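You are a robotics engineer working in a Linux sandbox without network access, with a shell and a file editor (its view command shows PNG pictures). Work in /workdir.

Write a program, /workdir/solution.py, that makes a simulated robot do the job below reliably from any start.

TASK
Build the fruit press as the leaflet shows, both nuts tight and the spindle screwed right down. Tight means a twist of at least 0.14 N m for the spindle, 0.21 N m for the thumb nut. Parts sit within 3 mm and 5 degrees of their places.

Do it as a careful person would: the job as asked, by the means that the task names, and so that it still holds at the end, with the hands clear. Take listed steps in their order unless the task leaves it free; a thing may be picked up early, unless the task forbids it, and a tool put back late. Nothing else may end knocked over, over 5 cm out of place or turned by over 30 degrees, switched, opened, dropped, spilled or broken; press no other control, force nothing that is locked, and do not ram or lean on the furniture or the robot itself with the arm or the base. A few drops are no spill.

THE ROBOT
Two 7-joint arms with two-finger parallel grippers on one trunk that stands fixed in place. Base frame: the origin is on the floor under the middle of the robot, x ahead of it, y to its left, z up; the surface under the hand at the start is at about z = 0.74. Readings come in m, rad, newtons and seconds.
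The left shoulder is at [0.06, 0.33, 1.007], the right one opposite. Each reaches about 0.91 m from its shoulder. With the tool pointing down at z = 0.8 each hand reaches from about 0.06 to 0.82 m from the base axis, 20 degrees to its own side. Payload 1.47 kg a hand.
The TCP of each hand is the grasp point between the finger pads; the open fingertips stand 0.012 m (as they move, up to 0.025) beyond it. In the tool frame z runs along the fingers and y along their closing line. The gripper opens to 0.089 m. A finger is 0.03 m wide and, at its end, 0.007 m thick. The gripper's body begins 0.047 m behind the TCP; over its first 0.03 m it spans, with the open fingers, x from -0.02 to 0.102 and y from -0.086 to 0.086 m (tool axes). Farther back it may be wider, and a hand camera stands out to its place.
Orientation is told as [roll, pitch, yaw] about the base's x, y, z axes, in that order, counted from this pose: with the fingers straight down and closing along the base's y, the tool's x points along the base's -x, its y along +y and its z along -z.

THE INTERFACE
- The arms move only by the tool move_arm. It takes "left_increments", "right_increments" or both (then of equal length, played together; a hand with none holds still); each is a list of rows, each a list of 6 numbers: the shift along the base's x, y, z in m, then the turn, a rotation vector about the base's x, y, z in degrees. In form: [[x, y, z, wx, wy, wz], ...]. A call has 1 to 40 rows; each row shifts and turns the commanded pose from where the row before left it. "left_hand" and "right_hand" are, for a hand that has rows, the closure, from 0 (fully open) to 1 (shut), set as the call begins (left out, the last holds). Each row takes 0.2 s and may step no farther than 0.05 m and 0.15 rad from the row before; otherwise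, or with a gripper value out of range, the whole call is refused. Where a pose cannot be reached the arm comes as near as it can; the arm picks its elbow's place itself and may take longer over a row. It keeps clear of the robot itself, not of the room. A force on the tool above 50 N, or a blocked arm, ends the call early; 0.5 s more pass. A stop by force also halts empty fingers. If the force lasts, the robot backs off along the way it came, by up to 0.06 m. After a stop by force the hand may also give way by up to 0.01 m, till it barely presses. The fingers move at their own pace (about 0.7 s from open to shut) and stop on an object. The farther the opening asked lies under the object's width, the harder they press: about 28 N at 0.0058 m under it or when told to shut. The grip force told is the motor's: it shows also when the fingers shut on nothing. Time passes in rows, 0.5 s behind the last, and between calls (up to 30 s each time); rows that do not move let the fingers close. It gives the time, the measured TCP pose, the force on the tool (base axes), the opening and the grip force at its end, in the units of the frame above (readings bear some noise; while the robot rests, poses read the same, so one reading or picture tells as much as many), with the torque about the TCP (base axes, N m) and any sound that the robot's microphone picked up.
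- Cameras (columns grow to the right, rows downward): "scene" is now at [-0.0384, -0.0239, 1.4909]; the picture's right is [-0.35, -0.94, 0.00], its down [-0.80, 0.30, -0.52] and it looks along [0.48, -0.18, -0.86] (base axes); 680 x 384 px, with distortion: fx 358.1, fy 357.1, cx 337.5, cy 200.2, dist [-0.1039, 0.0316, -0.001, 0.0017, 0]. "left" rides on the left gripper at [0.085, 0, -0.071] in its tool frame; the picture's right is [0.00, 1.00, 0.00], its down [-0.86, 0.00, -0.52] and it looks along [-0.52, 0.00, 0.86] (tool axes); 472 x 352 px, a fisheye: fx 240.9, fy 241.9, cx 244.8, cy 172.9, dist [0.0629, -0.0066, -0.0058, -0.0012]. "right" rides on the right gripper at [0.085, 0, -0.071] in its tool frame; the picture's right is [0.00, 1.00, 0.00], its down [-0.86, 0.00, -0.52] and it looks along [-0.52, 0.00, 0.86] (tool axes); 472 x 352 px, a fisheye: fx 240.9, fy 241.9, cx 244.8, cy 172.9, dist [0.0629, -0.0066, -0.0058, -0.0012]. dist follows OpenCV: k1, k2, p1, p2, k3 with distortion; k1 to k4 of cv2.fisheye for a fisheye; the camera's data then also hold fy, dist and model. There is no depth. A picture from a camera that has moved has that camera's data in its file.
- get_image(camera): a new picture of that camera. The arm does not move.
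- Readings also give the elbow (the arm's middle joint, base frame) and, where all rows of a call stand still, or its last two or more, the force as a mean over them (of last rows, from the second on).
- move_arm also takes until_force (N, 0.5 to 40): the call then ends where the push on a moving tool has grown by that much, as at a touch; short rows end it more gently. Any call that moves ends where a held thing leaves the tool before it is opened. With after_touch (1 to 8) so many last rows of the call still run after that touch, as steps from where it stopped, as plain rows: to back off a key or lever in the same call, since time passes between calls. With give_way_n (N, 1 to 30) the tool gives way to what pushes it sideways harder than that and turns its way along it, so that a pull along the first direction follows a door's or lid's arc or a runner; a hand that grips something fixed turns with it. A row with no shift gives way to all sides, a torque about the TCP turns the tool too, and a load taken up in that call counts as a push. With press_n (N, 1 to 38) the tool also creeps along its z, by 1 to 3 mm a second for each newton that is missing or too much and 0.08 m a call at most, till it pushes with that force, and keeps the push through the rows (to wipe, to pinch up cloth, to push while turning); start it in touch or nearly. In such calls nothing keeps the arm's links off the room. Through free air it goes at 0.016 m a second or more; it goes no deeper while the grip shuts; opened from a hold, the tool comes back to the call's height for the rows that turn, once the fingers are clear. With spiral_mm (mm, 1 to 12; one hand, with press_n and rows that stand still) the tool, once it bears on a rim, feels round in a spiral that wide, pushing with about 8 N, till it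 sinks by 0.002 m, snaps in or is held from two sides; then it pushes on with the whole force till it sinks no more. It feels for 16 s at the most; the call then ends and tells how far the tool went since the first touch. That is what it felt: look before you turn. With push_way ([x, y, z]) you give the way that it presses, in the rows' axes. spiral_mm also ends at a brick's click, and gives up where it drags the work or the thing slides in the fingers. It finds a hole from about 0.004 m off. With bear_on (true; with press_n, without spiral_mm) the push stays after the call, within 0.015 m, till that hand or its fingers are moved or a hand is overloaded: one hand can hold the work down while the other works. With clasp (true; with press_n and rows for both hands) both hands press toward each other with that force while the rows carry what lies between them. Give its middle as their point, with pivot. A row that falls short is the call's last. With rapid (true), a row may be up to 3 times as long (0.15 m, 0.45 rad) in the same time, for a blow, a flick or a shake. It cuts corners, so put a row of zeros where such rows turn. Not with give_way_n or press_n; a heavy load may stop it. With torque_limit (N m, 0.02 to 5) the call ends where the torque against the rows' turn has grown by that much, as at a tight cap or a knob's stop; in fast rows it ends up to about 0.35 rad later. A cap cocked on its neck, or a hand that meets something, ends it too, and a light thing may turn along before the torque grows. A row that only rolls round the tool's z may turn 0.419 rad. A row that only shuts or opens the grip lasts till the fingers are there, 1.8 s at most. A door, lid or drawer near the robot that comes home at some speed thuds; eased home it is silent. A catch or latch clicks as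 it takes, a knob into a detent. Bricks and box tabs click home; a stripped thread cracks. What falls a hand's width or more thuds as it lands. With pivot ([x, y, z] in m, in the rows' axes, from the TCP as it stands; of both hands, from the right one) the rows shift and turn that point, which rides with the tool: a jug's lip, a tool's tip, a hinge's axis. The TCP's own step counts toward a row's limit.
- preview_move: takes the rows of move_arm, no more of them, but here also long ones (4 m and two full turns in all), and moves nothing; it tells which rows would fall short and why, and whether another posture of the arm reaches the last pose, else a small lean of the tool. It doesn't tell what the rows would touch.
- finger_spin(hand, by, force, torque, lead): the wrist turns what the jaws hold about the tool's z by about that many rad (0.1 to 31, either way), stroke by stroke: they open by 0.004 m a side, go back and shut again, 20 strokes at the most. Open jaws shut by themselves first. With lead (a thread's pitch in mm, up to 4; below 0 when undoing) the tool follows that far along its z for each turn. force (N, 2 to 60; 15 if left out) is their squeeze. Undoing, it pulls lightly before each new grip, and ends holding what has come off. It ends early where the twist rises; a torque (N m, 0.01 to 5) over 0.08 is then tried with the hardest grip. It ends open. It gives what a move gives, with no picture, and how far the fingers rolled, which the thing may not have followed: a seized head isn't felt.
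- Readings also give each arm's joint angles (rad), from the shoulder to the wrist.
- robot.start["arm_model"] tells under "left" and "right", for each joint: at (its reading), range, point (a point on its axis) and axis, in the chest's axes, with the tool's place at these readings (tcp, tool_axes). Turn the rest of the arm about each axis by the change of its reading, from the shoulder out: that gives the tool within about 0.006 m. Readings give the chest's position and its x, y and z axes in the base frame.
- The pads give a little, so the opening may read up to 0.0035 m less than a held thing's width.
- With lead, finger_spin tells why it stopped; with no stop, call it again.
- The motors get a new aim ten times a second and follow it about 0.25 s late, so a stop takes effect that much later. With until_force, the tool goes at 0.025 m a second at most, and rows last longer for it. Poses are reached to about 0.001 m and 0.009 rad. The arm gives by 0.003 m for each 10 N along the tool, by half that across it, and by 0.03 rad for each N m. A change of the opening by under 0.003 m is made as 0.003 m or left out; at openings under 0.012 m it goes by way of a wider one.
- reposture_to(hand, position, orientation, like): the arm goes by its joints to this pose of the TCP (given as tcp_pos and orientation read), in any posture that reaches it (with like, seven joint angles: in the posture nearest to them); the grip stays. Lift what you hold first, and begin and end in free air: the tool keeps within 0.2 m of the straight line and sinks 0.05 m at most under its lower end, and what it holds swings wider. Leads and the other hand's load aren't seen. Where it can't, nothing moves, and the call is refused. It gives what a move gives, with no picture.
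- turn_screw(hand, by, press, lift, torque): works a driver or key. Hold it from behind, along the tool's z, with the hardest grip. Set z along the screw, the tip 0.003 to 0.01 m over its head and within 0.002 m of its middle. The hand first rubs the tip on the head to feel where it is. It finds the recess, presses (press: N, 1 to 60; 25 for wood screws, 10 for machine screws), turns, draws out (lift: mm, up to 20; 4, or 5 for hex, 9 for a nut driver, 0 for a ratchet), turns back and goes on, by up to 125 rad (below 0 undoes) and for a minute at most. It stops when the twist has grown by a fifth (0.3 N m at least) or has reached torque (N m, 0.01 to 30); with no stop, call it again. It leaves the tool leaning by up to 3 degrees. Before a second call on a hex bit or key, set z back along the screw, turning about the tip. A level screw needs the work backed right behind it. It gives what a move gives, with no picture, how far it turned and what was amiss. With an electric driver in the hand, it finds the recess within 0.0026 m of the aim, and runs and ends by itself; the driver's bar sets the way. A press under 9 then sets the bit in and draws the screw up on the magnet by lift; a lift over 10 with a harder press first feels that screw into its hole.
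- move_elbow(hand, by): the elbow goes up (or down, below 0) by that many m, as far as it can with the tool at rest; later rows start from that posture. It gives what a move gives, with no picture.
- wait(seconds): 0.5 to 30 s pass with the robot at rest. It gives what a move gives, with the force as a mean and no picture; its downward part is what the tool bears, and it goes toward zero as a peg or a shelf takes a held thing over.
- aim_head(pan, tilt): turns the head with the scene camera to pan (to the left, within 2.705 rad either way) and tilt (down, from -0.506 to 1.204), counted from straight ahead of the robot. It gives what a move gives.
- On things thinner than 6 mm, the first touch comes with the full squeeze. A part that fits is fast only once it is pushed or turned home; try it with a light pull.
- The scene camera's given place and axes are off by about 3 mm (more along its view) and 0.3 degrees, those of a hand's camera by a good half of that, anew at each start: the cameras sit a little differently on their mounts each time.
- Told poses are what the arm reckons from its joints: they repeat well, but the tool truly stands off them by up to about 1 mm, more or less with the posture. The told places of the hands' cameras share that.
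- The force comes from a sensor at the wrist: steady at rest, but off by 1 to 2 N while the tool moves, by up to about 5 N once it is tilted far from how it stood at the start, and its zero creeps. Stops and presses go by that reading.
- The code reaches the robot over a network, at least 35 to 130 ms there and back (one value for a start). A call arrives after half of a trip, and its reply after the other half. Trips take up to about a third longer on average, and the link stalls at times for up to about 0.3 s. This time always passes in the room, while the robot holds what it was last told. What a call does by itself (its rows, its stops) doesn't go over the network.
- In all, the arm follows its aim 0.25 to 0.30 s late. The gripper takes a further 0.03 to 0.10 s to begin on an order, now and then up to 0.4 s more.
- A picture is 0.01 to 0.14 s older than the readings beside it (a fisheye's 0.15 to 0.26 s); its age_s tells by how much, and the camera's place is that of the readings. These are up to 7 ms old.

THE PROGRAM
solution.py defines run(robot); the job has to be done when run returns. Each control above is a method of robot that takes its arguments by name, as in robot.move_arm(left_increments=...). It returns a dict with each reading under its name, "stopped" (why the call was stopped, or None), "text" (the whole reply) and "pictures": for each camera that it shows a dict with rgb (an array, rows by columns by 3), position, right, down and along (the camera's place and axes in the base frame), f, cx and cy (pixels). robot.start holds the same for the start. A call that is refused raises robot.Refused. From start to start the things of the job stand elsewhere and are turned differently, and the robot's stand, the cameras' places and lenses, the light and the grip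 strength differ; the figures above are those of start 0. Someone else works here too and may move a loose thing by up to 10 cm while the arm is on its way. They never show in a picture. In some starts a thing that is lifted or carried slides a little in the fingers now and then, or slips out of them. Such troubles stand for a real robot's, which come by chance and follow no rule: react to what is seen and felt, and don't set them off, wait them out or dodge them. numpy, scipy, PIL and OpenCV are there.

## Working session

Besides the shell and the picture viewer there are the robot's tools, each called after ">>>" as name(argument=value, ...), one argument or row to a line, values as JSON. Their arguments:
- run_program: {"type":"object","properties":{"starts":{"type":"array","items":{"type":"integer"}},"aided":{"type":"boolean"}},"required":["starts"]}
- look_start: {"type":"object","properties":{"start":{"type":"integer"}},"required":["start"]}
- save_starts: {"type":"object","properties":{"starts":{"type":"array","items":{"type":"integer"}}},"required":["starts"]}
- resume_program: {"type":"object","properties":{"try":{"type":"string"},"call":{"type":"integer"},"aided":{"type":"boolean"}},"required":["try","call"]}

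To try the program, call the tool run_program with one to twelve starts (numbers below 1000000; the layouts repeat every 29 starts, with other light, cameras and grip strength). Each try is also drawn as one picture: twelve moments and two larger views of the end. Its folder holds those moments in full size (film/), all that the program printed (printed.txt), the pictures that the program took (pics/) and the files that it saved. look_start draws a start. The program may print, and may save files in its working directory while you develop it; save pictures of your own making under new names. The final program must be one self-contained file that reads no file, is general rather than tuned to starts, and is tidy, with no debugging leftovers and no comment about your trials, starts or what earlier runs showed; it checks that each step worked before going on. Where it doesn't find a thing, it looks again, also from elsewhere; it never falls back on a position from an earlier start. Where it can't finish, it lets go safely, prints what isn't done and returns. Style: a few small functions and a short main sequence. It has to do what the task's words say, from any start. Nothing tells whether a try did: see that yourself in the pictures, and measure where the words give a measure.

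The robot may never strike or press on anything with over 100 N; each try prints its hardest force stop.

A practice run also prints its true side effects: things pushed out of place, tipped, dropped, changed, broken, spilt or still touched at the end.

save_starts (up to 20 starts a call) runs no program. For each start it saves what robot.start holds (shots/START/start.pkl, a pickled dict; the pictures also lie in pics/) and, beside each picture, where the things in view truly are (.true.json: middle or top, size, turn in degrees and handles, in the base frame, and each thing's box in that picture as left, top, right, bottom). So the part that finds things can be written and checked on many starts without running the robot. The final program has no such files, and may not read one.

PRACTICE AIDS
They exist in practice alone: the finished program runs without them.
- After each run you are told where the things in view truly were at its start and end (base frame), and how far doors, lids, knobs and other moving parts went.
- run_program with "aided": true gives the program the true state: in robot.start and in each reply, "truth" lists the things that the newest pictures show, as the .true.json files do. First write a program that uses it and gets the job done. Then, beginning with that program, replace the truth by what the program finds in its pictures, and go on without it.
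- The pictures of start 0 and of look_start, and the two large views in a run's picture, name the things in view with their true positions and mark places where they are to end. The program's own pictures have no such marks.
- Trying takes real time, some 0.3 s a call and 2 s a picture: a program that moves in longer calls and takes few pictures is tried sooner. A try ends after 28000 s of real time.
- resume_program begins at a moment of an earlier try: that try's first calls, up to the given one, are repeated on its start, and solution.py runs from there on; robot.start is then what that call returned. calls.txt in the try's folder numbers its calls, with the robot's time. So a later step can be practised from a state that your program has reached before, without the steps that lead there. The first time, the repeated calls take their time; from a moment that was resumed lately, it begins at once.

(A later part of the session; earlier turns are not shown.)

```bash
cd /workdir; sort /tmp/o1 /tmp/o2 | grep -v pocket | head -60; wc -l src/*.py; cat src/steps.py
```

```text
21:3 1.78 t103 z21 err 3/0 next 1.76 t77 l:w12,z54,l70>t90 r:w12,z92,l55>t0 l:w22,z91,l15>b 204s
21:4 1.74 t77 z22 err 3/0 next 1.72 t77 l:w12,z54,l70>t90 r:w12,z92,l55>r l:w12,z99,l0>b 216s
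21:5 1.74 t77 z21 err 3/0 next 1.67 t77 l:w12,z54,l70>t90 r:w12,z92,l55>r l:w12,z99,l0>b 219s
21:6 1.70 t77 z23 err 2/0 next 1.66 t77 l:w12,z54,l70>t90 r:w12,z92,l55>t0 l:w22,z91,l15>b 221s
21:7 1.74 t77 z21 err 3/0 next 1.74 t77 l:w12,z54,l70>t90 r:w12,z92,l55>t0 l:w22,z91,l15>b 271s
21:8 1.76 t77 z21 err 4/0 next 1.60 t0 l:w12,z54,l70>t90 r:w12,z92,l55>r l:w12,z99,l0>b 277s
22:2 1.77 t98 z21 err 4/1 next 1.75 t99 r:w12,z55,l90>t90 r:w12,z92,l55>t0 l:w22,z91,l15>b 19s
22:3 1.73 t90 z25 err 2/0 next 1.68 t98 r:w22,z92,l55>b 0s
22:4 1.73 t90 z3 err 3/0 next 1.70 t89 NONE 11s
22:5 1.73 t90 z4 err 3/0 next 1.71 t90 NONE 17s
23:3 1.60 t73 z20 err 3/0 next 1.58 t106 NONE 26s
23:5 1.64 t74 z18 err 3/1 next 1.62 t73 NONE 24s
23:6 1.65 t0 z73 err 3/0 next 1.55 t73 l:w22,z87,l0>b 1s
23:7 1.69 t88 z9 err 3/2 next 1.69 t89 r:w22,z92,l55>t0 r:w22,z87,l0>b 3s
23:8 1.80 t90 z3 err 4/0 next 1.73 t90 NONE 16s
24:3 1.72 t89 z10 err 3/1 next 1.72 t89 r:w12,z91,l45>r l:w12,z99,l0>b 7s
24:4 1.63 t90 z11 err 5/0 next 1.63 t90 NONE 22s
24:5 1.72 t91 z10 err 3/1 next 1.71 t91 NONE 24s
24:6 1.73 t90 z10 err 3/0 next 1.73 t90 r:w12,z91,l45>r l:w12,z99,l0>b 8s
25:3 1.67 t90 z25 err 3/0 next 1.57 t88 l:w22,z92,l55>t0 l:w22,z91,l15>b 2s
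25:4 1.69 t90 z25 err 3/0 next 1.56 t1 l:w22,z92,l55>t0 l:w22,z91,l15>b 2s
25:5 1.66 t90 z25 err 4/0 next 1.59 t89 l:w22,z92,l55>t0 l:w22,z91,l15>b 2s
25:7 1.67 t90 z25 err 4/0 next 1.57 t89 l:w22,z92,l55>t0 l:w22,z91,l15>b 2s
25:8 1.76 t90 z25 err 4/0 next 1.70 t89 NONE 29s
26:5 1.69 t101 z16 err 2/2 next 1.68 t78 r:w22,z24,l70>t90 r:w22,z91,l45>t0 r:w22,z87,l0>b 35s
26:6 1.71 t101 z16 err 2/2 next 1.67 t79 r:w22,z24,l70>t90 r:w22,z91,l45>r l:w12,z102,l15>b 39s
26:7 1.77 t102 z17 err 2/1 next 1.74 t78 r:w22,z24,l70>t90 r:w22,z91,l45>t0 r:w22,z87,l0>b 32s
26:8 1.75 t79 z16 err 2/2 next 1.71 t78 r:w22,z24,l70>t90 r:w22,z91,l45>t0 r:w22,z87,l0>b 33s
27:2 1.77 t78 z16 err 3/0 next 1.73 t78 r:w22,z25,l90>t90 r:w22,z92,l55>t0 r:w22,z87,l0>b 22s
27:3 1.79 t78 z17 err 2/0 next 1.73 t78 r:w22,z25,l90>t90 r:w22,z92,l55>r l:w22,z87,l0>b 23s
27:4 1.71 t79 z16 err 3/1 next 1.69 t102 r:w22,z25,l90>t90 r:w22,z92,l55>t0 r:w22,z87,l0>b 22s
27:5 1.76 t102 z17 err 2/0 next 1.74 t78 r:w22,z25,l90>t90 r:w22,z92,l55>t0 r:w22,z87,l0>b 23s
27:6 1.78 t102 z18 err 1/0 next 1.76 t102 l:w22,z91,l45>t0 r:w22,z87,l0>b 4s
27:7 1.76 t103 z17 err 1/1 next 1.76 t103 l:w22,z89,l35>r l:w22,z87,l0>b 3s
27:8 1.81 t81 z20 err 3/3 next 1.81 t76 l:w22,z89,l35>r l:w22,z87,l0>b 3s
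28:3 1.55 t7 z60 err 9/9 next 1.35 t13 l:w22,z87,l0>b 1s
28:8 1.68 t16 z62 err 2/0 next 1.63 t110 l:w22,z87,l0>b 1s
3:3 1.47 t81 z14 err 2/1 next 1.45 t82 NONE 20s
  151 src/geometry.py
  155 src/hand.py
  143 src/look.py
   16 src/main.py
   60 src/parts.py
  306 src/plan.py
   68 src/search.py
  247 src/steps.py
  120 src/vision.py
 1266 total


# ---------------------------------------------------------------- picking and placing

PROBES = [(0, 0), (0, 0), *(around(1.5 * MM, angle)[:2] for angle in (0, 180, 90, 270))]


def hover(bench, plan):
    """Look at the thing from just above. Returns how it has shifted from where the plan expects it."""
    hand, thing, planned = plan.hand, plan.thing, plan.thing.pose
    seen, lying = bench.rack if thing in bench.racked() else thing, tilt_of(planned) < 170
    views = [look_at(bench, hand, (planned @ thing.middle)[:3, 3])] if lying else []
    travel(bench, hand, backed(plan.pick, APPROACH), opening=plan.grip.wide)
    pose, match = refit(bench, seen, [*views, hand.look()], seen.pose, (2, 2, 1, 1, 1, 1.5) if lying else (3, 3, 0, 0, 0, 1.5 * (thing.period > 90)))
    log("hover", seen.name, match, (pose - seen.pose)[:3, 3] / MM, turn_of(pose @ inverse(seen.pose)))
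    if match < (0.33 if bench.mishaps else 0.45):
        raise Trouble(f"the {seen.name} is not where it was")
    bench.put(seen, pose)
    return thing.pose @ inverse(planned)


def close_on(hand, tool, grip):
    """Feel the last way to a pose and close the fingers on what should be there."""
    hand.line_up(backed(tool, 28 * MM), tool[:3, 3])
    short = hand.creep(tool, 4)
    width = hand.grip(0) if short < 3 * MM else 0
    log("gripped", short / MM, width / MM, hand.read("contact_force"))
    if not -3 * MM < width - grip.width < 2 * MM:
        hand.grip(grip.wide)
        hand.move(backed(tool, APPROACH), pace=0.5)
        raise Trouble("the grip has failed")


def take(bench, plan):
    """Grip a thing and lift it."""
    hand = plan.hand
    if hand.mount is None:
        calibrate(bench, hand)
    bench.base.pose = hand.base
    change = hover(bench, plan)
    close_on(hand, change @ plan.pick, plan.grip)
    hand.held, plan.thing.pose = plan.grip.pose, None
    hand.move(*(change @ pose for pose in plan.lift[:1] + plan.lift[3::3] + plan.lift[-1:]), pace=0.6)


def in_hand(hand, thing):
    """Measure how a thing sits in the fingers, from the edges that stay when the hand moves.
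    Returns the views taken, or none if they do not show it."""
    views, here = [hand.look()], hand.pose
    for turn in (-40, 40):
        hand.move(shifted(here, *around(0.035, bearing_of(hand.shoulder - here[:3, 3]) + turn + 180 * (hand.wrist(here)[0] < 0.3))))
        views.append(hand.look())
    overlay = copy.copy(views[0])
    overlay.images = [view.image for view in views]
    pads = frame(apply(hand.held, (0, 0, 0.015)), (0, 0, bearing_of(hand.held[:3, 1]) - 90))
    slips = [(0, 0, z, 0, pitch, 0) for z in (0, -2.5, -5) for pitch in (0, -2, 2, -4.5, 4.5, -8, 8)]
    pose, match = fit([overlay], thing.shape, here @ inverse(hand.held), (), (1, 0.5, 2, 1, 2, 1), pads, slips)
    change = hand.held @ inverse(here) @ pose
    log("in hand", thing.name, match, "foot", change[:3, 3] / MM, turn_of(change), true_gap(hand, thing, pose, here))
    if match < 0.42:
        return []
    hand.held = inverse(pose) @ here
    return views


def lower(hand, thing, place, seat):
    """Lower the held thing through the mouth of its seat till it bears. Tells whether it got home."""
    home, depth = place @ hand.held, seat.depth
    corners = apply(shifted(place, z=depth + 4 * MM), np.multiply([thing.shape.low, thing.shape.high], (1, 1, 0)))
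    hand.line_up(shifted(home, z=depth + 4 * MM), corners)
    hand.creep(shifted(home, z=depth - 8 * MM), 3, 1.5 * MM)
    log("mouth", (hand.pose - home)[:3, 3] / MM - (0, 0, depth / MM), turn_of(hand.pose @ inverse(home)), hand.read("contact_force"))
    if seat.threaded or thing.shape is BAR and (hand.pose - home)[2, 3] > depth - 5 * MM:
        hand.feel_in()
        log("felt", (hand.pose - home)[:3, 3] / MM, hand.read("contact_force"), hand.latest["stopped"], extras(hand.latest))
    if seat.threaded:
        short = hand.creep(shifted(hand.pose, z=8 * MM), 6, 2 * MM)
        log("pulled", short / MM, hand.read("contact_force"), hand.latest["stopped"])
        return short > 3 * MM
    if depth and (hand.pose - home)[2, 3] < depth - 5 * MM:
        hand.creep(shifted(hand.pose, z=(home - hand.pose)[2, 3] - 4 * MM), 8, 3 * MM)
    log("touch", (hand.pose - home)[:3, 3] / MM, hand.read("contact_force"), hand.read("grip_width") / MM)
    return (hand.pose - home)[2, 3] < 5 * MM


def enter(bench, plan):
    """Bring the held thing into its seat."""
    hand, thing, anchor = plan.hand, plan.thing, plan.seat.anchor
    for probe in PROBES:
        travel(bench, hand, bench.sky(plan.goal @ hand.held, (thing, hand.held)), (thing, hand.held))
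        if not (views := in_hand(hand, thing)):
            continue
        above, place = shifted(plan.goal @ hand.held, z=plan.seat.depth + 9 * MM), plan.goal
        travel(bench, hand, shifted(above, z=15 * MM), (thing, hand.held))
        if hand.creep(above, 4) > 4 * MM:
            continue
        if anchor is not bench.table:
            views.append(hand.look())
            for view in views:
                view.blockers.append((thing.shape, view.tool @ inverse(hand.held)))
            shape, others = bench.looks(anchor)
            seen, match = fit(views, shape, anchor.pose, others, (1, 1, 0.5, 0, 0, 0.1))
            log("anchor", match, (seen - anchor.pose)[:3, 3] / MM, turn_of(seen @ inverse(anchor.pose)))
            place = seen @ plan.place @ frame((*probe, 0))
        if lower(hand, thing, place, plan.seat):
            return
    raise Trouble(f"the {thing.name} does not go in")


def let_go(bench, plan):
    hand = plan.hand
    hand.held = None
    hand.grip(plan.grip.loose)
    hand.move(backed(hand.pose, 0.04) if plan.thing is bench.spindle else shifted(hand.pose, z=0.04), pace=0.6)


def inspect(bench, hand, thing):
    """Measure a thing where it was left: from where the hand is and, if in doubt, from all round."""
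    views, turns = [hand.look()], (0, -6, 6, -12, 12, -18, 18) if thing is bench.spindle else (0,)
    for doubt in (False, True):
        views += look_around(bench, hand, (thing.pose @ thing.middle)[:3, 3]) if doubt else []
        pose, match = fit(views, thing.shape, thing.pose, bench.bodies(thing), (1.5, 1.5, 3, 1, 1, 2), thing.middle,
                          [(0, 0, 0, 0, 0, turn) for turn in turns])
        log("sits", thing.name, match, (pose - thing.pose)[:3, 3] / MM, turn_of(pose @ inverse(thing.pose)))
        if match > 0.45:
            return pose
    raise Trouble(f"the {thing.name} is not as it was left")


def put(bench, plan):
    """Bring the held thing home, let go and see that it sits there."""
    enter(bench, plan)
    let_go(bench, plan)
    plan.thing.pose = plan.goal
    pose = inspect(bench, plan.hand, plan.thing)
    if plan.thing is bench.spindle:
        plan.thing.pose = plan.goal @ yawed(turn_of(inverse(plan.goal) @ pose)[2])


def lies_at(bench, thing, pose):
    """Look for a thing at a pose, or somewhat higher or lower, and note it if it is there."""
    views = look_around(bench, bench.right, (pose @ thing.middle)[:3, 3])
    found, match = fit(views, thing.shape, pose, bench.bodies(thing), (1.5, 1.5, 3, 1, 1, 2), thing.middle,
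                       [(0, 0, z, 0, 0, 0) for z in sorted(range(-20, 21, 4), key=abs)])
    log("lies at", thing.name, match, (found - pose)[:3, 3] / MM, turn_of(found @ inverse(pose)))
    if match > 0.5:
        thing.pose = found
    return match > 0.5


def recover(bench, plan):
    """After a mishap: put down what is still held, and find the thing again."""
    hand, thing = plan.hand, plan.thing
    if hand.held is not None and hand.read("grip_width") > plan.grip.width / 2:
        spot = frame(bench.free_spots(thing)[0]) @ yawed(bearing_of(plan.goal[:3, 0])) @ hand.held
        travel(bench, hand, bench.sky(spot, (thing, hand.held)), (thing, hand.held))
        hand.creep(shifted(spot, z=-3 * MM), 6)
        let_go(bench, plan)
    hand.held = None
    if thing in bench.racked():
        return locate(bench, bench.rack, bench.rack.pose[:3, 3])
    near = hand.pose[:3, 3] * (1, 1, 0) + (0, 0, TABLE_Z) if thing.pose is None else thing.pose[:3, 3]
    thing.pose = None
    for pose in (plan.goal, plan.pick @ inverse(plan.grip.pose)):
        if np.linalg.norm((pose[:3, 3] - near)[:2]) < 0.03 + thing.shape.radius and lies_at(bench, thing, pose):
            return None
    return locate(bench, thing, near)


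def install(bench, things, seat):
    """Bring one of the things into a seat. Returns which."""
    bench.mishaps, failed = [], None
    for _ in range(10):
        if failed:
            recover(bench, failed)
        plan, failed = choose(bench, things, seat) or detour(bench, things, seat), None
        if plan is None:
            raise Trouble(f"there is no way to grip the {things[0].name}")
        log("PLAN", plan.thing.name, plan.seat.anchor.name, plan.place[:3, 3] / MM, desc(plan))
        try:
            take(bench, plan)
            put(bench, plan)
            if plan.seat is seat:
                return plan.thing
        except Trouble as trouble:
            print(f"{plan.thing.name}: {trouble}")
            bench.mishaps, failed = [*bench.mishaps, plan.hand, plan.grip], plan
    raise Trouble(f"the {things[0].name} could not be put in its place")


# ---------------------------------------------------------------- screwing

def tighten(bench, thing, grip, pitch, stroke, torque, height):
    """Screw a nut or the spindle down from above until it is tight at its height over the base."""
    hand = bench.right
    thing.pose, match = fit(look_around(bench, hand, (thing.pose @ thing.middle)[:3, 3]), thing.shape, thing.pose, bench.bodies(thing),
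                            (1, 1, 2, 0, 0, 5 * (thing.period > 90)), thing.middle)
    axis = thing.pose[:2, 3]
    log("axis", match, apply(inverse(bench.base.pose), thing.pose[:3, 3]) / MM)
    for _ in range(16):
        tool = min((thing.pose @ twin @ grip.pose for twin in thing.twins), key=lambda pose: abs(hand.wrist(pose)[1] - 55))
        if np.linalg.norm((tool - hand.pose)[:2, 3]) > 5 * MM or hand.contorted():
            travel(bench, hand, backed(tool, 28 * MM), opening=grip.wide)
        close_on(hand, tool, grip)
        by = stroke or np.radians(hand.wrist(tool)[1] + 125)
        reply = hand.call("finger_spin", hand=hand.side, by=by, lead=pitch / MM, torque=torque, force=20)
        left = hand.pose @ inverse(grip.pose)
        thing.pose = frame((*axis, left[2, 3]), (0, 0, bearing_of(left[:3, 0])))
        log("spun", by, hand.wrist(hand.pose)[1], (thing.pose[2, 3] - TABLE_Z) / MM, reply["stopped"], extras(reply))
        hand.move(backed(hand.pose, 28 * MM), opening=grip.wide)
        seen = inspect(bench, hand, thing)
        thing.pose = frame((*axis, seen[2, 3]), (0, 0, bearing_of(seen[:3, 0])))
        if reply["stopped"] and (seen - bench.base.pose)[2, 3] < height + 4 * MM:
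            return
    raise Trouble(f"the {thing.name} does not get tight")


# ---------------------------------------------------------------- the job

def on_base(bench, z, depth, at=(0, 0), yaws=(0,), threaded=False):
    return Seat(bench.base, [frame(np.multiply((*at, z), MM), (0, 0, yaw)) for yaw in yaws], depth * MM, threaded)


def mount(bench, thing, seat):
    locate(bench, thing, thing.pose[:3, 3])
    install(bench, [thing], seat)
    save(bench, thing.name.replace(" ", "_"))


def mount_staves(bench):
    """The slots by the posts take a stave held by its edges, so two end staves are freed first."""
    loose = list(bench.staves)
    locate(bench, bench.rack, bench.rack.pose[:3, 3])
    for angle in (0, 30, 90, 270, 60, 330, 300, 120, 150, 180, 210, 240):
        choice = loose if angle > 30 else [stave for stave in loose if bench.staves.index(stave) in (2, 3, 8, 9)]
        loose.remove(install(bench, choice, on_base(bench, 34, 16, around(55, angle)[:2], [angle + 90])))
    save(bench, "staves")


def mount_nut(bench, nut, side):
    mount(bench, nut, on_base(bench, 208, 6, (0, side * 100), threaded=True))
    tighten(bench, nut, NUT_GRIPS[3], 1.5 * MM, 30, 0.3, 199 * MM)


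def mount_spindle(bench):
    mount(bench, bench.spindle, on_base(bench, 198, 2, yaws=range(0, 180, 20), threaded=True))
    tighten(bench, bench.spindle, SPINDLE_GRIPS[0], 4 * MM, None, 0.21, 181 * MM)
```

```bash
cd /workdir; cat src/plan.py
```

```text
# ---------------------------------------------------------------- things and how to hold them

APPROACH = 55 * MM
UPRIGHT = np.eye(4)


@dataclasses.dataclass(eq=False)
class Grip:
    """The tool's pose in a part's frame, the part's width there, and how awkward it is."""
    pose: np.ndarray
    width: float
    cost: float

    @property
    def shut(self):
        return round(self.width, 3)

    @property
    def wide(self):
        return round(self.width + 14 * MM, 3)

    @property
    def loose(self):
        return round(self.width + 4 * MM, 3)


def pinch(width, x, z, lean, bearing=0, cost=0.0):
    """A grip whose fingers point at (x, 0) and whose lowest corner is at the height z, in mm."""
    tip = np.array([x, 0, z + 15 * abs(np.sin(np.radians(lean)))]) * MM
    return Grip(backed(aimed(tip, bearing, lean), finger_reach(width * MM)), width * MM, cost + (lean / 45) ** 2)


def regripped(turn, grip):
    return Grip(turn @ grip.pose, grip.width, grip.cost)


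def turned(degrees, grip, out=0):
    """A grip moved out along the part's y, in mm, and then turned about its z."""
    return regripped(yawed(degrees) @ frame((0, out * MM, 0)), grip)


def stave_grip(x, z, lean):
    """A grip on a stave's top, the cheaper the more of the pads bears on it."""
    grip = pinch(12, x, z, lean)
    across, _, along = apply(inverse(grip.pose), np.mgrid[-10.5:11, 0:1, 70.5:107].reshape(3, -1).T * MM).T
    grip.cost += 300 / max(1, np.sum((np.abs(across) < 15 * MM) & (along < finger_reach(grip.width))))
    return grip


def flat_grips(width, height, slants, turn, cost):
    """Grips, from (lean, z) pairs, on a part that lies with its axis at a height. Slanting ones can stand it up."""
    return [turned(turn, pinch(width, height - 1.7 - 15 * np.cos(np.radians(lean)), z, -lean, 0, cost)) for lean, z in slants]


LEANS = range(-45, 46, 15)
SLANTS = [(35, 80), (45, 80), (55, 80), *itertools.product((70, 90), (10, 40, 70))]
PLATE_GRIPS = [pinch(24, 0, 17, lean) for lean in LEANS]
BLOCK_GRIPS = [pinch(44, -lean / 5, 100, lean) for lean in LEANS] + flat_grips(44, 12, ((55, 95), (70, 50), (90, 50)), 0, 2)
BLOCK_GRIPS += [regripped(flipped(BLOCK), grip) for grip in BLOCK_GRIPS if tilt_of(grip.pose) > 40]
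STAVE_GRIPS = [stave_grip(x - lean / 4.5, z - abs(lean) / 20, lean) for lean in (-15, 0, 15) for x in range(-8, 9, 4) for z in (99, 93, 87)]
STAVE_GRIPS += [turned(90, pinch(22, -lean / 4.5, 87, lean, cost=2)) for lean in (-15, 0, 15)]
STAVE_GRIPS += flat_grips(12, 11, SLANTS, 0, 5) + flat_grips(22, 6, SLANTS, 90, 5)
LUG_GRIPS = [pinch(14, 83 - lean / 10, 1.5, side * lean, 90 - 90 * side, (lean / 20) ** 2) for lean in range(5, 31, 5) for side in (-1, 1)]
RIM_GRIPS = [turned(angle, pinch(18.3, -lean / 4, 9 - abs(lean) / 5, lean, bearing), 57)
             for angle in range(0, 180, 30) for lean in range(-30, 31, 15) for bearing in (0, 180)]
WALL_GRIPS = [turned(angle, pinch(4, -lean / 4, 3, lean, bearing, 3), 64.5)
              for angle in (0, 45, 135) for lean in range(-30, 31, 15) for bearing in (0, 180)]
BAR_GRIPS = [pinch(32, x, 3, lean, cost=abs(x) / 30) for x in (-50, -25, 0, 25, 50) for lean in LEANS]
NUT_GRIPS = [pinch(29.5, 0, 4 - abs(lean) / 20, lean, cost=abs(lean) / 15) for lean in LEANS]
NUT_GRIPS += [pinch(29.5, -1.5, 1.7, -45, cost=4), regripped(flipped(NUT), pinch(29.5, 8, 1.7, -45, cost=4))]
HANDLE_GRIPS = [Grip(frame((x * MM, 0, 57.5 * MM), (90, 0, 0)) @ pinch(13.6, 0, -5 - abs(lean) / 9, lean, bearing).pose, 13.6 * MM, 5 + abs(lean) / 18)
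                for x in (-33, 33) for lean in (-18, 0, 18) for bearing in (0, 180)]
SPINDLE_GRIPS = [pinch(24, 0, 47, 0), *flat_grips(13.5, 9.4, ((55, 8), (64, 11), (84, 5)), 90, 1), *HANDLE_GRIPS]


@dataclasses.dataclass(eq=False)
class Thing:
    """Something on the table. It looks the same turned by `period` degrees about its z, and may rest in several ways."""
    name: str
    shape: Shape
    colour: tuple = None
    period: int = 360
    grips: list = ()
    rests: list = (UPRIGHT,)
    pose: np.ndarray = None

    @property
    def middle(self):
        return frame((self.shape.low + self.shape.high) / 2)

    def twins(self):
        flips = [UPRIGHT, flipped(STAVE)] if self.shape is STAVE else [UPRIGHT]
        return [yawed(angle) @ flip for angle in range(0, 360, self.period) for flip in flips]


@dataclasses.dataclass
class Seat:
    """Poses for a part in the frame of an anchor, and how far it slides down into them."""
    anchor: Thing
    places: list
    depth: float
    threaded: bool = False


class Bench:
    """What is known of the table, and the hands that work at it."""

    def __init__(self, robot):
        latest = dict(robot.start)
        self.right, self.left = self.hands = [Hand(robot, side, latest) for side in ("right", "left")]
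        self.busy, self.mishaps = self.left, []
        self.table = Thing("table", None, pose=UPRIGHT)
        self.leaflet = Thing("leaflet", LEAFLET)
        self.base = Thing("base", BASE, RED, 1)
        self.rack = Thing("rack", RACK, PALE_WOOD, 180)
        self.holder = Thing("holder", HOLDER, PALE_WOOD, 180)
        self.plate = Thing("plate", PLATE, DARK_WOOD, 15, PLATE_GRIPS)
        self.block = Thing("block", BLOCK, STEEL, 15, BLOCK_GRIPS, [UPRIGHT, *FALLEN_BLOCK])
        self.staves = [Thing("stave", STAVE, BRIGHT_WOOD, 180, STAVE_GRIPS, [UPRIGHT, *FALLEN_STAVE]) for _ in POCKETS]
        self.black_hoop = Thing("black hoop", BLACK_HOOP, BLACK, 180, LUG_GRIPS + WALL_GRIPS)
        self.red_hoop = Thing("red hoop", RED_HOOP, RED, 180, RIM_GRIPS)
        self.bar = Thing("crossbar", BAR, RED, 180, BAR_GRIPS)
        self.nuts = [Thing("thumb nut", NUT, BRASS, 15, NUT_GRIPS, [UPRIGHT, *FALLEN_NUT]) for _ in range(2)]
        self.spindle = Thing("spindle", SPINDLE, STEEL + HANDLE, 180, SPINDLE_GRIPS, [shifted(UPRIGHT, z=4 * MM), *LYING_SPINDLE])
        self.things = [self.leaflet, self.base, self.rack, *self.staves, self.black_hoop, self.red_hoop, self.bar,
                       self.block, self.plate, self.holder, *self.nuts, self.spindle]

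    @property
    def area(self):
        """The corners of the part of the table that the parts lie on."""
        if self.base.pose is None:
            return np.array([(0.25, -0.6), (0.75, 0.2)])
        return self.base.pose[:2, 3] + [(-0.24, -0.67), (0.42, 0.55)]

    def bodies(self, *but):
        return [(thing.shape, thing.pose) for thing in self.things if thing.pose is not None and thing not in but]

    def racked(self):
        """The staves that stand in the rack."""
        return [stave for stave in self.staves if stave.pose is not None
                and any(apart(stave.pose, self.rack.pose @ pocket) < 5 * MM for pocket in POCKETS)]

    def looks(self, thing):
        """The shape to look for, which for the rack includes its staves, and the bodies that may hide it."""
        if thing is not self.rack:
            return thing.shape, self.bodies(thing)
        places = [inverse(thing.pose) @ stave.pose for stave in self.racked()] if thing.pose is not None else POCKETS
        staves = [Solid(*sizes, place[:3, 3] / MM) for place in places for sizes in STAVE_SIZES]
        return Shape(*RACK.solids, *staves), self.bodies(thing, *self.racked())

    def put(self, thing, pose):
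        """Note a thing's pose. The rack's staves go with it."""
        if thing is self.rack:
            for stave, pocket in zip(self.staves, POCKETS) if thing.pose is None else ():
                stave.pose = pose @ pocket
            for stave in self.racked() if thing.pose is not None else ():
                stave.pose = pose @ inverse(thing.pose) @ stave.pose
        thing.pose = pose

    def free_spots(self, thing, rest):
        """Points on the table with room for a thing turned as given, well apart, the nearest to the press first."""
        spots = table_grid(*self.base.pose[:2, 3] + [(-0.15, -0.45), (0.16, 0.4)], 0.025).reshape(-1, 3)
        taken = np.vstack([apply(pose, shape.points) for shape, pose in self.bodies(thing)])
        room = np.linalg.norm(spots[:, None, :2] - taken[:, :2], axis=-1).min(1)
        needed, found = 0.04 + np.ptp(apply(rest, thing.shape.points)[:, :2], axis=0).max() / 2, []
        for spot in sorted(spots[room > min(needed, 0.85 * room.max())], key=lambda spot: np.linalg.norm(spot - self.base.pose[:3, 3])):
            if all(np.linalg.norm(spot - other) > 0.06 for other in found):
                found.append(spot)
        return found[:8]

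    def stopovers(self, thing):
        """Seats where a thing can be put down for a new grip."""
        if thing.shape is STAVE:
            empty = [pocket for pocket in POCKETS if all(apart(stave.pose, self.rack.pose @ pocket) > 5 * MM for stave in self.racked())]
            empty.sort(key=lambda pocket: apart(self.rack.pose @ pocket, self.base.pose))
            yield from (Seat(self.rack, [pocket], 11 * MM) for pocket in empty[:6])
        rests = {STAVE: [UPRIGHT, *FALLEN_STAVE[:2]], BLOCK: [UPRIGHT, FALLEN_BLOCK[0]], SPINDLE: LYING_SPINDLE[:1],
                 NUT: [UPRIGHT, shifted(FALLEN_NUT[1], z=8 * MM)]}.get(thing.shape, [UPRIGHT])
        for rest in rests:
            turn = thing.period if rest is UPRIGHT or thing.shape is STAVE else 360
            for spot, yaw in itertools.product(self.free_spots(thing, rest), range(0, turn, 45)):
                yield Seat(self.table, [frame(spot, (0, 0, yaw)) @ rest], 0)

    def room(self, tool, opening, *but):
        """How far the gripper stays from the table, the wall at its right end and all things but the named ones."""
        shape = gripper(opening)
        _, right, low = apply(tool, shape.points).min(0)
        return min(gap(shape, tool, self.bodies(*but)), 8 * (low - TABLE_Z), right - self.area[0, 1] + 0.06)

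    def sky(self, tool, load=None):
        """The pose above a tool's at which it and its load, a (thing, grip pose) pair, pass over everything."""
        low = apply(tool, gripper(0.02).points)[:, 2].min()
        if load:
            low = min(low, apply(tool @ inverse(load[1]), load[0].shape.points)[:, 2].min())
        high = max(TABLE_Z + 0.214, *(pose[2, 3] + shape.high[2] for shape, pose in self.bodies(self.leaflet, load and load[0])), 0)
        return shifted(tool, z=max(0, high + 15 * MM - low))


# ---------------------------------------------------------------- choosing a way

@dataclasses.dataclass
class Plan:
    hand: Hand
    thing: Thing
    grip: Grip
    pick: np.ndarray
    lift: list
    seat: Seat
    place: np.ndarray

    @property
    def goal(self):
        return self.seat.anchor.pose @ self.place


def strain(hand, tool):
    """How awkward a tool pose is for an arm. Infinite where it cannot take it."""
    stretch, twist = hand.wrist(tool)
    spread = np.linalg.norm((apply(tool, (0, 0, -0.247)) - hand.shoulder)[:2])
    beside = np.linalg.norm((apply(tool, [(0.09, 0, -0.08), (0, 0, -0.2)]) - hand.shoulder * (1, -1, 1))[:, :2], axis=1).min()
    if not 0.125 < stretch < FULL_STRETCH + 0.5 * MM or abs(twist) > 155 or spread < 0.19 or beside < 0.225 or tilt_of(tool) > 65:
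        return np.inf
    return (twist / 180) ** 4 + (tilt_of(tool) / 90) ** 2 + max(0, stretch - 0.6) * 10 + max(0, 0.24 - stretch) * 10


def way_up(bench, hand, tool, load, aside=(0, 0)):
    """The poses from a tool's up to its sky, or None if the gripper or its load would touch something."""
    thing, grip = load

    def room_for_load(pose):
        return gap(thing.shape, pose @ inverse(grip.pose), bench.bodies(thing))

    rise, slack, path = bench.sky(tool, (thing, grip.pose))[2, 3] - tool[2, 3], min(0, room_for_load(tool)) - 1.5 * MM, []
    for height in [*(z for z in np.cumsum(np.arange(4, 60, 5)) * MM if z < rise), rise]:
        pose = hand.within_reach(shifted(tool, *aside, height))
        if room_for_load(pose) < min(3 * MM, np.linalg.norm((pose - tool)[:2, 3]) + slack) or bench.room(pose, grip.loose, thing) < -0.5 * MM:
            return None
        path.append(pose)
    return path


def crowding(room):
    return np.inf if room < -0.5 * MM else 3 * max(0, 1 - room / (10 * MM)) ** 2


@functools.cache
def picking(bench, hand, thing, grip, twin):
    """How crowded a grip on a thing is, the tool's pose for it and the way up from there."""
    tool = thing.pose @ thing.twins[twin] @ grip.pose
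    room = min(bench.room(tool, grip.shut - 3 * MM, thing), *(bench.room(backed(tool, back), grip.wide, thing) for back in (0, 0.02, APPROACH)))
    asides = [(0, 0)] + [around(size, angle)[:2] for size in (0.025, 0.05) for angle in range(0, 360, 45)]
    if crowding(room) < np.inf and gap(gripper(grip.wide), tool, [(thing.shape, thing.pose)]) > 0.5 * MM:
        for aside in asides if thing.shape is BAR or tilt_of(thing.pose) < 170 else asides[:1]:
            if lift := way_up(bench, hand, tool, (thing, grip), aside):
                return crowding(room), tool, lift
    return np.inf, None, None


def choose(bench, things, seat):
    """The easiest way to bring one of the things straight into a seat, or None."""

    @functools.cache
    def placing(hand, grip, place):
        tool = seat.anchor.pose @ places[place] @ grip.pose
        cost = crowding(min(bench.room(tool, opening, things[0]) for opening in (grip.shut, grip.loose)))
        return cost if cost < np.inf and way_up(bench, hand, tool, (things[0], grip)) else np.inf

    twins, options = things[0].twins, []
    places = [place @ twin for place in seat.places for twin in twins]
    for hand, grip in itertools.product(bench.hands, things[0].grips):
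        ends = [(strain(hand, seat.anchor.pose @ place @ grip.pose), number) for number, place in enumerate(places)]
        ends = [end for end in ends if end[0] < np.inf]
        for thing, twin in itertools.product(things, range(len(twins))) if ends else ():
            start = grip.cost + 0.8 * (hand is not bench.busy) + strain(hand, thing.pose @ twins[twin] @ grip.pose)
            start += 0.6 * sum(bench.mishaps.count(choice) for choice in (hand, grip))
            start -= 6 * np.linalg.norm(thing.pose[:3, 3] - bench.right.shoulder)
            options += [(start + end, hand, grip, thing, twin, place) for end, place in ends if start < np.inf]
    least, best = np.inf, None
    for cost, hand, grip, thing, twin, place in sorted(options, key=lambda option: option[0]):
        if cost < least and cost + placing(hand, grip, place) < least:
            extra, tool, lift = picking(bench, hand, thing, grip, twin)
            if cost + placing(hand, grip, place) + extra < least:
                least, best = cost + placing(hand, grip, place) + extra, Plan(hand, thing, grip, tool, lift, seat, places[place])
    return best


def route(bench, things, seat, stops):
    """The first leg of a way into a seat on which a thing is put down and gripped anew so many times, or None."""
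    if not stops:
        return choose(bench, things, seat)
    for stop in bench.stopovers(things[0]):
        if (plan := choose(bench, things, stop)) and route(bench, [dataclasses.replace(plan.thing, pose=plan.goal)], seat, stops - 1):
            return plan
    return None


def next_leg(bench, things, seat):
    """The first leg of the way with the fewest stopovers."""
    picking.cache_clear()
    for stops in range(3):
        if plan := route(bench, things, seat, stops):
            return plan
    raise Trouble(f"there is no way to grip the {things[0].name}")
```

```bash
cd /workdir; cat src/look.py src/hand.py src/main.py
```

```text
# ---------------------------------------------------------------- looking about

STATIONS = (0.36, 45), (0.60, 42), (0.56, 8), (0.56, -26), (0.34, -38), (0.30, 2)


def rise(bench, hand, load=None, height=0.0):
    """The poses that take a hand straight up, above everything and to a height."""
    foot = hand.pose
    heights = np.linspace(0, max(bench.sky(foot, load)[2, 3], height) - foot[2, 3], 5)[1:]
    return [shifted(foot, z=z) for z in heights if z > MM]


def travel(bench, hand, pose, load=None, opening=None):
    """Up, across above everything, and down to a pose."""
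    if hand is not bench.busy:
        park(bench)
    height = max(bench.sky(end, load)[2, 3] for end in (hand.pose, pose))
    if not load and (hand is not bench.busy or hand.contorted()):
        height += 0.05
        hand.move(*rise(bench, hand, height=height))
        hand.reposture(hand.within_reach(shifted(pose, z=height - pose[2, 3])))
    bench.busy = hand
    down = [hand.within_reach(shifted(pose, z=z)) for z in np.linspace(height - pose[2, 3], 0, 4)]
    hand.move(*rise(bench, hand, load, height), *down, pace=1 if load else 1.5, opening=opening)


def park(bench):
    hand = bench.busy
    with contextlib.suppress(Trouble):
        hand.move(*rise(bench, hand, height=bench.sky(hand.pose)[2, 3] + 0.05))
    hand.reposture(aimed((0.24, hand.sign * 0.63, 1.1), hand.sign * 60))


def look_at(bench, hand, target, turn=0, lean=-18):
    """A view of a point from above everything, turned and leaning as far as the arm allows."""
    for share in (1, 0.7, 0.4, 0):
        tool = aimed((0, 0, 0), bearing_of(target - hand.shoulder) + share * turn, share * lean)
        sight, camera = apply(tool, (-0.31, 0, 0.95)), apply(tool, (0.085, 0, -0.071))
        height = bench.sky(tool)[2, 3] + 0.01
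        pose = hand.within_reach(frame(target - camera + sight * (height + camera[2] - target[2]) / sight[2]) @ tool)
        if strain(hand, pose) < np.inf and bench.room(pose, FULL_OPENING) > 15 * MM:
            travel(bench, hand, pose, opening=FULL_OPENING)
            break
    return hand.look()


def look_around(bench, hand, target):
    return [look_at(bench, hand, target, turn, lean) for turn, lean in ((0, -25), (-80, 0), (80, 0))]


def sweep(bench, turn=0):
    hand, views = bench.right, []
    for radius, heading in STATIONS:
        pose = aimed(hand.shoulder * (1, 1, 0) + around(radius, heading, 1.07), heading + turn, -18)
        travel(bench, hand, pose, opening=FULL_OPENING)
        views.append(hand.look())
    return views


def calibrate(bench, hand):
    """Learn how the hand's camera truly sits, and where the base stands as this arm reckons it."""
    base = bench.base
    views = [look_at(bench, hand, apply(base.pose, (0, 0, 0.05)), turn, lean)
             for turn, lean in ((0, -18), (-85, -10), (-85, -35), (0, 10), (85, -35), (85, -10))]
    pose = shifted(base.pose, z=TABLE_Z - base.pose[2, 3])
    for _ in range(2):
        mount, guess = views[0].mount, pose
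        values, match = adjust(views, BASE, lambda view, v: (nudged(guess, v, guess), view.told @ nudged(mount, v[6:], np.eye(4))),
                               (5, 5, 0.7, 0, 0, 2, 2, 2, 3, 0.3, 0.3, 0.3), bench.bodies(base), np.zeros(12), (6, 4, 3, 2, 1.5, 1.5))
        pose, hand.mount = nudged(guess, values, guess), nudged(mount, values[6:], np.eye(4))
        for view in views:
            view.mount = hand.mount
    log("calibrated", hand.side, match, hand.mount[:3, 3] / MM, turn_of(hand.mount), pose[:3, 3], turn_of(pose))
    base.pose = hand.base = pose


def refit(bench, thing, views, pose, spread):
    """Fit a resting thing from a guess of its pose, with a spread along and about the robot's axes."""
    shape, others = bench.looks(thing)
    return fit(views, shape, pose, others, spread, inverse(pose) @ frame((pose @ thing.middle)[:3, 3]), reaches=(6, 4, 3, 2, 1.5, 1.5))


def sightings(bench, thing, views, near=None):
    """Where a thing seems to be, near a point or anywhere, as (score, pose) pairs, the likeliest first."""
    (shape, others), found = bench.looks(thing), []
    area = bench.area if near is None else np.clip(near[:2] + np.c_[[-1, 1]] * (0.12 + shape.radius), *bench.area)
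    kin = [body for body in others if body[0] is shape]
    masked = kin if shape is STAVE else [body for body in others if body[0] is not HOLDER]
    for rest in thing.rests:
        round_, extent = thing.period < 90 and abs(rest[2, 2]) > 0.999, np.abs(apply(rest, shape.points)[:, :2]).max()
        yaws = [0] if round_ else np.arange(0, thing.period if rest is UPRIGHT else 360, np.degrees(5 * MM / extent))
        spread = (3, 3, 0, 0, 0, 3 * (not round_)) if rest is UPRIGHT or round_ else (3, 3, 4, 5, 5, 5) if shape is STAVE else (3, 3, 2, 3, 3, 3)
        for score, guess in search(views, shape, thing.colour, rest, yaws, *area, masked, count=2):
            pose, match = refit(bench, thing, views, guess, spread)
            found.append((min(score, 1) + match - (gap(shape, pose, kin) < -3.5 * MM), pose, score, match))
    found.sort(key=lambda sighting: -sighting[0])
    log("found", thing.name, *(f"{s:.2f}+{m:.2f} {(p @ thing.middle)[:3, 3] * 1000} t{180 - tilt_of(p):.0f}" for _, p, s, m in found[:2]))
    return [sighting[:2] for sighting in found]


def survey(bench):
    views = sweep(bench)
    bench.leaflet.pose = leaflet_foot(views, (0.45, -0.92), (1.3, 0.5))
    bench.base.pose = sightings(bench, bench.base, views)[0][1]
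    calibrate(bench, bench.right)
    for view in views:
        view.mount = bench.right.mount
    for thing in bench.things[2:]:
        if thing not in bench.staves:
            bench.put(thing, sightings(bench, thing, views)[0][1])


def socket_down(bench, pose):
    """The block's pose, or that with its ends swapped: whichever lays its socket where the pictures show one."""
    hand, poses, views = bench.right, (pose, pose @ flipped(BLOCK)), []
    for end in poses:
        turn = wrapped(bearing_of(-end[:3, 2]) - bearing_of(end[:3, 3] - hand.shoulder))
        views += [look_at(bench, hand, end[:3, 3], turn * (tilt_of(end) > 45), 20)] if tilt_of(end) < 135 else []
    matches = [fit(views, SOCKET, end, [(BLOCK, end), *bench.bodies(bench.block)], (1.5, 1.5, 2, 0, 0, 0))[1] for end in poses]
    log("socket", *matches)
    return poses[np.argmax([match or 0.4 for match in matches])]


def locate(bench, thing, near):
    """Find a thing, first near a point and then anywhere on the table."""

    def hints():
        yield near
        for turn in (0, 70):
            yield from ((pose @ thing.middle)[:3, 3] for _, pose in sightings(bench, thing, sweep(bench, turn))[:3])

    hand, enough = bench.right, 1.35 if thing.shape is STAVE else 1
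    for hint in hints():
        views = [look_at(bench, hand, hint)]
        score, pose = sightings(bench, thing, views, hint)[0]
        if bench.mishaps or score < 1.3 or tilt_of(pose) < 179.9 or np.linalg.norm((pose[:3, 3] - hint)[:2]) > 0.03:
            views += look_around(bench, hand, (pose @ thing.middle)[:3, 3] if score > enough else hint)
            score, pose = sightings(bench, thing, views, hint)[0]
        if score > enough:
            return bench.put(thing, socket_down(bench, pose) if thing is bench.block and len(views) > 1 else pose)
    raise Trouble(f"the {thing.name} is nowhere to be seen")


# ---------------------------------------------------------------- the hands

FULL_OPENING = 88.8 * MM
FULL_STRETCH = 0.637
DOWN = frame(turn=(0, 180, 0))
STILL = [0.0] * 6


def aimed(at, bearing=0.0, lean=0.0):
    """A tool pose, fingers down, its camera side toward a bearing and leaning to that side."""
    return frame(at, (0, 0, bearing + 180)) @ frame(turn=(0, -lean, 0)) @ DOWN


def backed(pose, distance):
    return pose @ frame((0, 0, -distance))


def tilt_of(pose):
    return np.degrees(np.arccos(np.clip(-pose[2, 2], -1, 1)))


def finger_reach(opening):
    """How far the fingertips stand beyond the TCP."""
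    return np.sqrt(0.055 ** 2 - (opening / 2 - 0.009) ** 2) - 0.030


@functools.cache
def gripper(opening):
    """The shape of the gripper in the tool frame."""
    half, tip = opening / MM / 2, finger_reach(opening) / MM
    solids = [Solid((40, 110), (-65, -46)), Solid((56, 124), (-95, -65)), Solid((74, 110), (-150, -95)),
              Solid(84, (-250, -150)), Solid((30, 36), (-135, -88), (-45, 0, 0)),
              Solid((32, 30), (-95, -62), (86, 0, 0)), Solid((50, 14), (-125, -95), (55, 0, 0))]
    for width, thickness, start, end in ((30, 7, 40, 0), (18, 14.5, 36, 6), (28, 19, 48, 36),
                                         (22, 27, 55, 48), (22, 43, 85, 55)):
        solids += both(lambda s: Solid((width, thickness), (tip - start, tip - end), (0, s * (half + thickness / 2), 0)))
    return Shape(*solids)


class Hand:
    """One arm with its gripper and camera. `latest` holds the robot's newest readings."""

    def __init__(self, robot, side, latest):
        self.robot, self.side, self.latest = robot, side, latest
        self.sign = 1 if side == "left" else -1
        self.shoulder = np.array([0.06, self.sign * 0.33, 1.007])
        self.mount = self.base = self.held = None

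    def call(self, control, **arguments):
        try:
            reply = getattr(self.robot, control)(**arguments)
        except self.robot.Refused as refusal:
            raise Trouble(f"{control} was refused: {refusal}") from refusal
        self.latest.update(reply)
        return reply

    def read(self, name):
        return np.array(self.latest[f"{self.side}_{name}"])

    @property
    def pose(self):
        turn = Rotation.from_euler("xyz", self.read("orientation")).as_rotvec(degrees=True)
        return frame(self.read("tcp_pos"), turn) @ DOWN

    def wrist(self, pose):
        """For a tool pose: how far the arm stretches, and how far its last joint turns."""
        way = (0, 0, -0.247) - apply(inverse(pose), self.shoulder)
        return np.hypot(way[2], np.hypot(way[0], way[1]) - 0.076), bearing_of(way)

    def contorted(self):
        joints = self.read("joint angles")
        return abs(joints[2]) > 0.7 or abs(joints[6]) > 2.7

    def within_reach(self, pose):
        """The pose, drawn toward the shoulder as far as the arm's length demands."""
        inward = (self.shoulder - apply(pose, (0, 0, -0.247))) * (1, 1, 0)
        for _ in range(4):
            pose = frame(inward / np.linalg.norm(inward) * max(0, self.wrist(pose)[0] - FULL_STRETCH)) @ pose
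        return pose

    def split(self, pose):
        """A pose as radius and heading from the shoulder, height, swing from the vertical and twist."""
        axis, way = np.cross((0, 0, -1), pose[:3, 2]), pose[:3, 3] - self.shoulder
        swing = axis / (np.linalg.norm(axis) + 1e-12) * tilt_of(pose)
        natural = bearing_of(apply(pose, (0, 0, -0.247)) - self.shoulder) + self.wrist(pose)[1]
        twist = natural + wrapped(bearing_of((frame(turn=-swing) @ pose)[:3, 0]) - natural)
        return np.r_[np.hypot(*way[:2]), bearing_of(way), pose[2, 3], swing, twist]

    def rows(self, poses, step, turn):
        """The increments that lead from where the tool is through the poses, in arcs about the shoulder."""
        path = [self.pose]
        for pose in poses:
            start, end = self.split(path[-1]), self.split(pose)
            change = np.abs(end - start)
            length = np.linalg.norm(change[:3] * (1, np.radians(max(start[0], end[0])), 1))
            count = int(max(length / step, (np.linalg.norm(change[3:6]) + change[6]) / turn)) + 1
            for state in np.linspace(start, end, count + 1)[1:]:
                at = self.shoulder * (1, 1, 0) + around(*state[:3])
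                path.append(self.within_reach(frame(at, state[3:6]) @ aimed((0, 0, 0), state[6])))
        rows = [np.r_[(b - a)[:3, 3], turn_of(b @ inverse(a))] for a, b in zip(path, path[1:])]
        parts = [int(np.linalg.norm(row[:3]) / (1.03 * step + MM / 4)) + 1 for row in rows]
        return [(row / count).tolist() for row, count in zip(rows, parts) for _ in range(count)]

    def play(self, rows, opening=None, **options):
        """Run rows. Returns why they were stopped, if they were."""
        if opening is not None:
            options[f"{self.side}_hand"] = float(np.clip(1 - opening / FULL_OPENING, 0, 1))
        for first in range(0, len(rows), 40):
            reply = self.call("move_arm", **{f"{self.side}_increments": rows[first:first + 40]}, **options)
            if any("out of reach" in key for key in reply):
                raise Trouble(f"the {self.side} arm fell short")
            if reply["stopped"]:
                return reply["stopped"]
        return None

    def move(self, *poses, pace=1.0, opening=None):
        """Move through free air and come to rest."""
        stopped = self.play(self.rows(poses, 0.048 * pace, 8.4 * pace) + [STILL], opening, rapid=pace > 1)
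        if stopped:
            raise Trouble(stopped)

    def line_up(self, pose, points):
        """Move to a pose so closely that points, which ride with the tool there, are in their places."""
        for _ in range(4):
            self.move(pose)
            if np.abs(apply(self.pose @ inverse(pose), points) - points)[..., :2].max() < 0.3 * MM:
                return

    def creep(self, pose, force, step=5 * MM):
        """Move slowly till a touch. Returns how far short of the pose that was."""
        self.play(self.rows([pose], step, 2), until_force=force)
        return apart(self.pose, pose)

    def feel_in(self):
        """Press down and feel round in a spiral for the hole."""
        self.play([STILL] * 2, press_n=9, spiral_mm=3.5, push_way=[0, 0, -1])

    def grip(self, opening):
        self.play([STILL], opening)
        return float(self.read("grip_width"))

    def reposture(self, pose):
        """Go to a pose with the elbow up and the wrist mid-range."""
        heading, twist = np.radians(self.split(pose)[[1, 6]])
        with contextlib.suppress(Trouble):
            self.call("reposture_to", hand=self.side, position=pose[:3, 3].tolist(),
                      orientation=Rotation.from_matrix((pose @ DOWN)[:3, :3]).as_euler("xyz").tolist(),
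                      like=[-self.sign * heading, 0, 0, 1.8, 0, 1.0, self.sign * (twist - heading)])

    def look(self):
        picture = self.call("get_image", camera=self.side)["pictures"][self.side]
        mount = np.eye(4) if self.mount is None else self.mount
        return View(picture, mount, [(gripper(round(max(0, self.read("grip_width") - 1.5 * MM), 3)), self.pose)])


def run(robot):
    bench = Bench(robot)
    survey(bench)
    save(bench, "survey")
    mount(bench, bench.plate, on_base(bench, 34, 16))
    mount(bench, bench.block, on_base(bench, 48, 28))
    mount_staves(bench)
    mount(bench, bench.black_hoop, on_base(bench, 50, 94))
    mount(bench, bench.red_hoop, on_base(bench, 126, 18))
    mount(bench, bench.bar, on_base(bench, 184, 30, yaws=[90]))
    mount_nut(bench, bench.nuts[0], -1)
    mount_nut(bench, bench.nuts[1], 1)
    mount_spindle(bench)
    park(bench)
```

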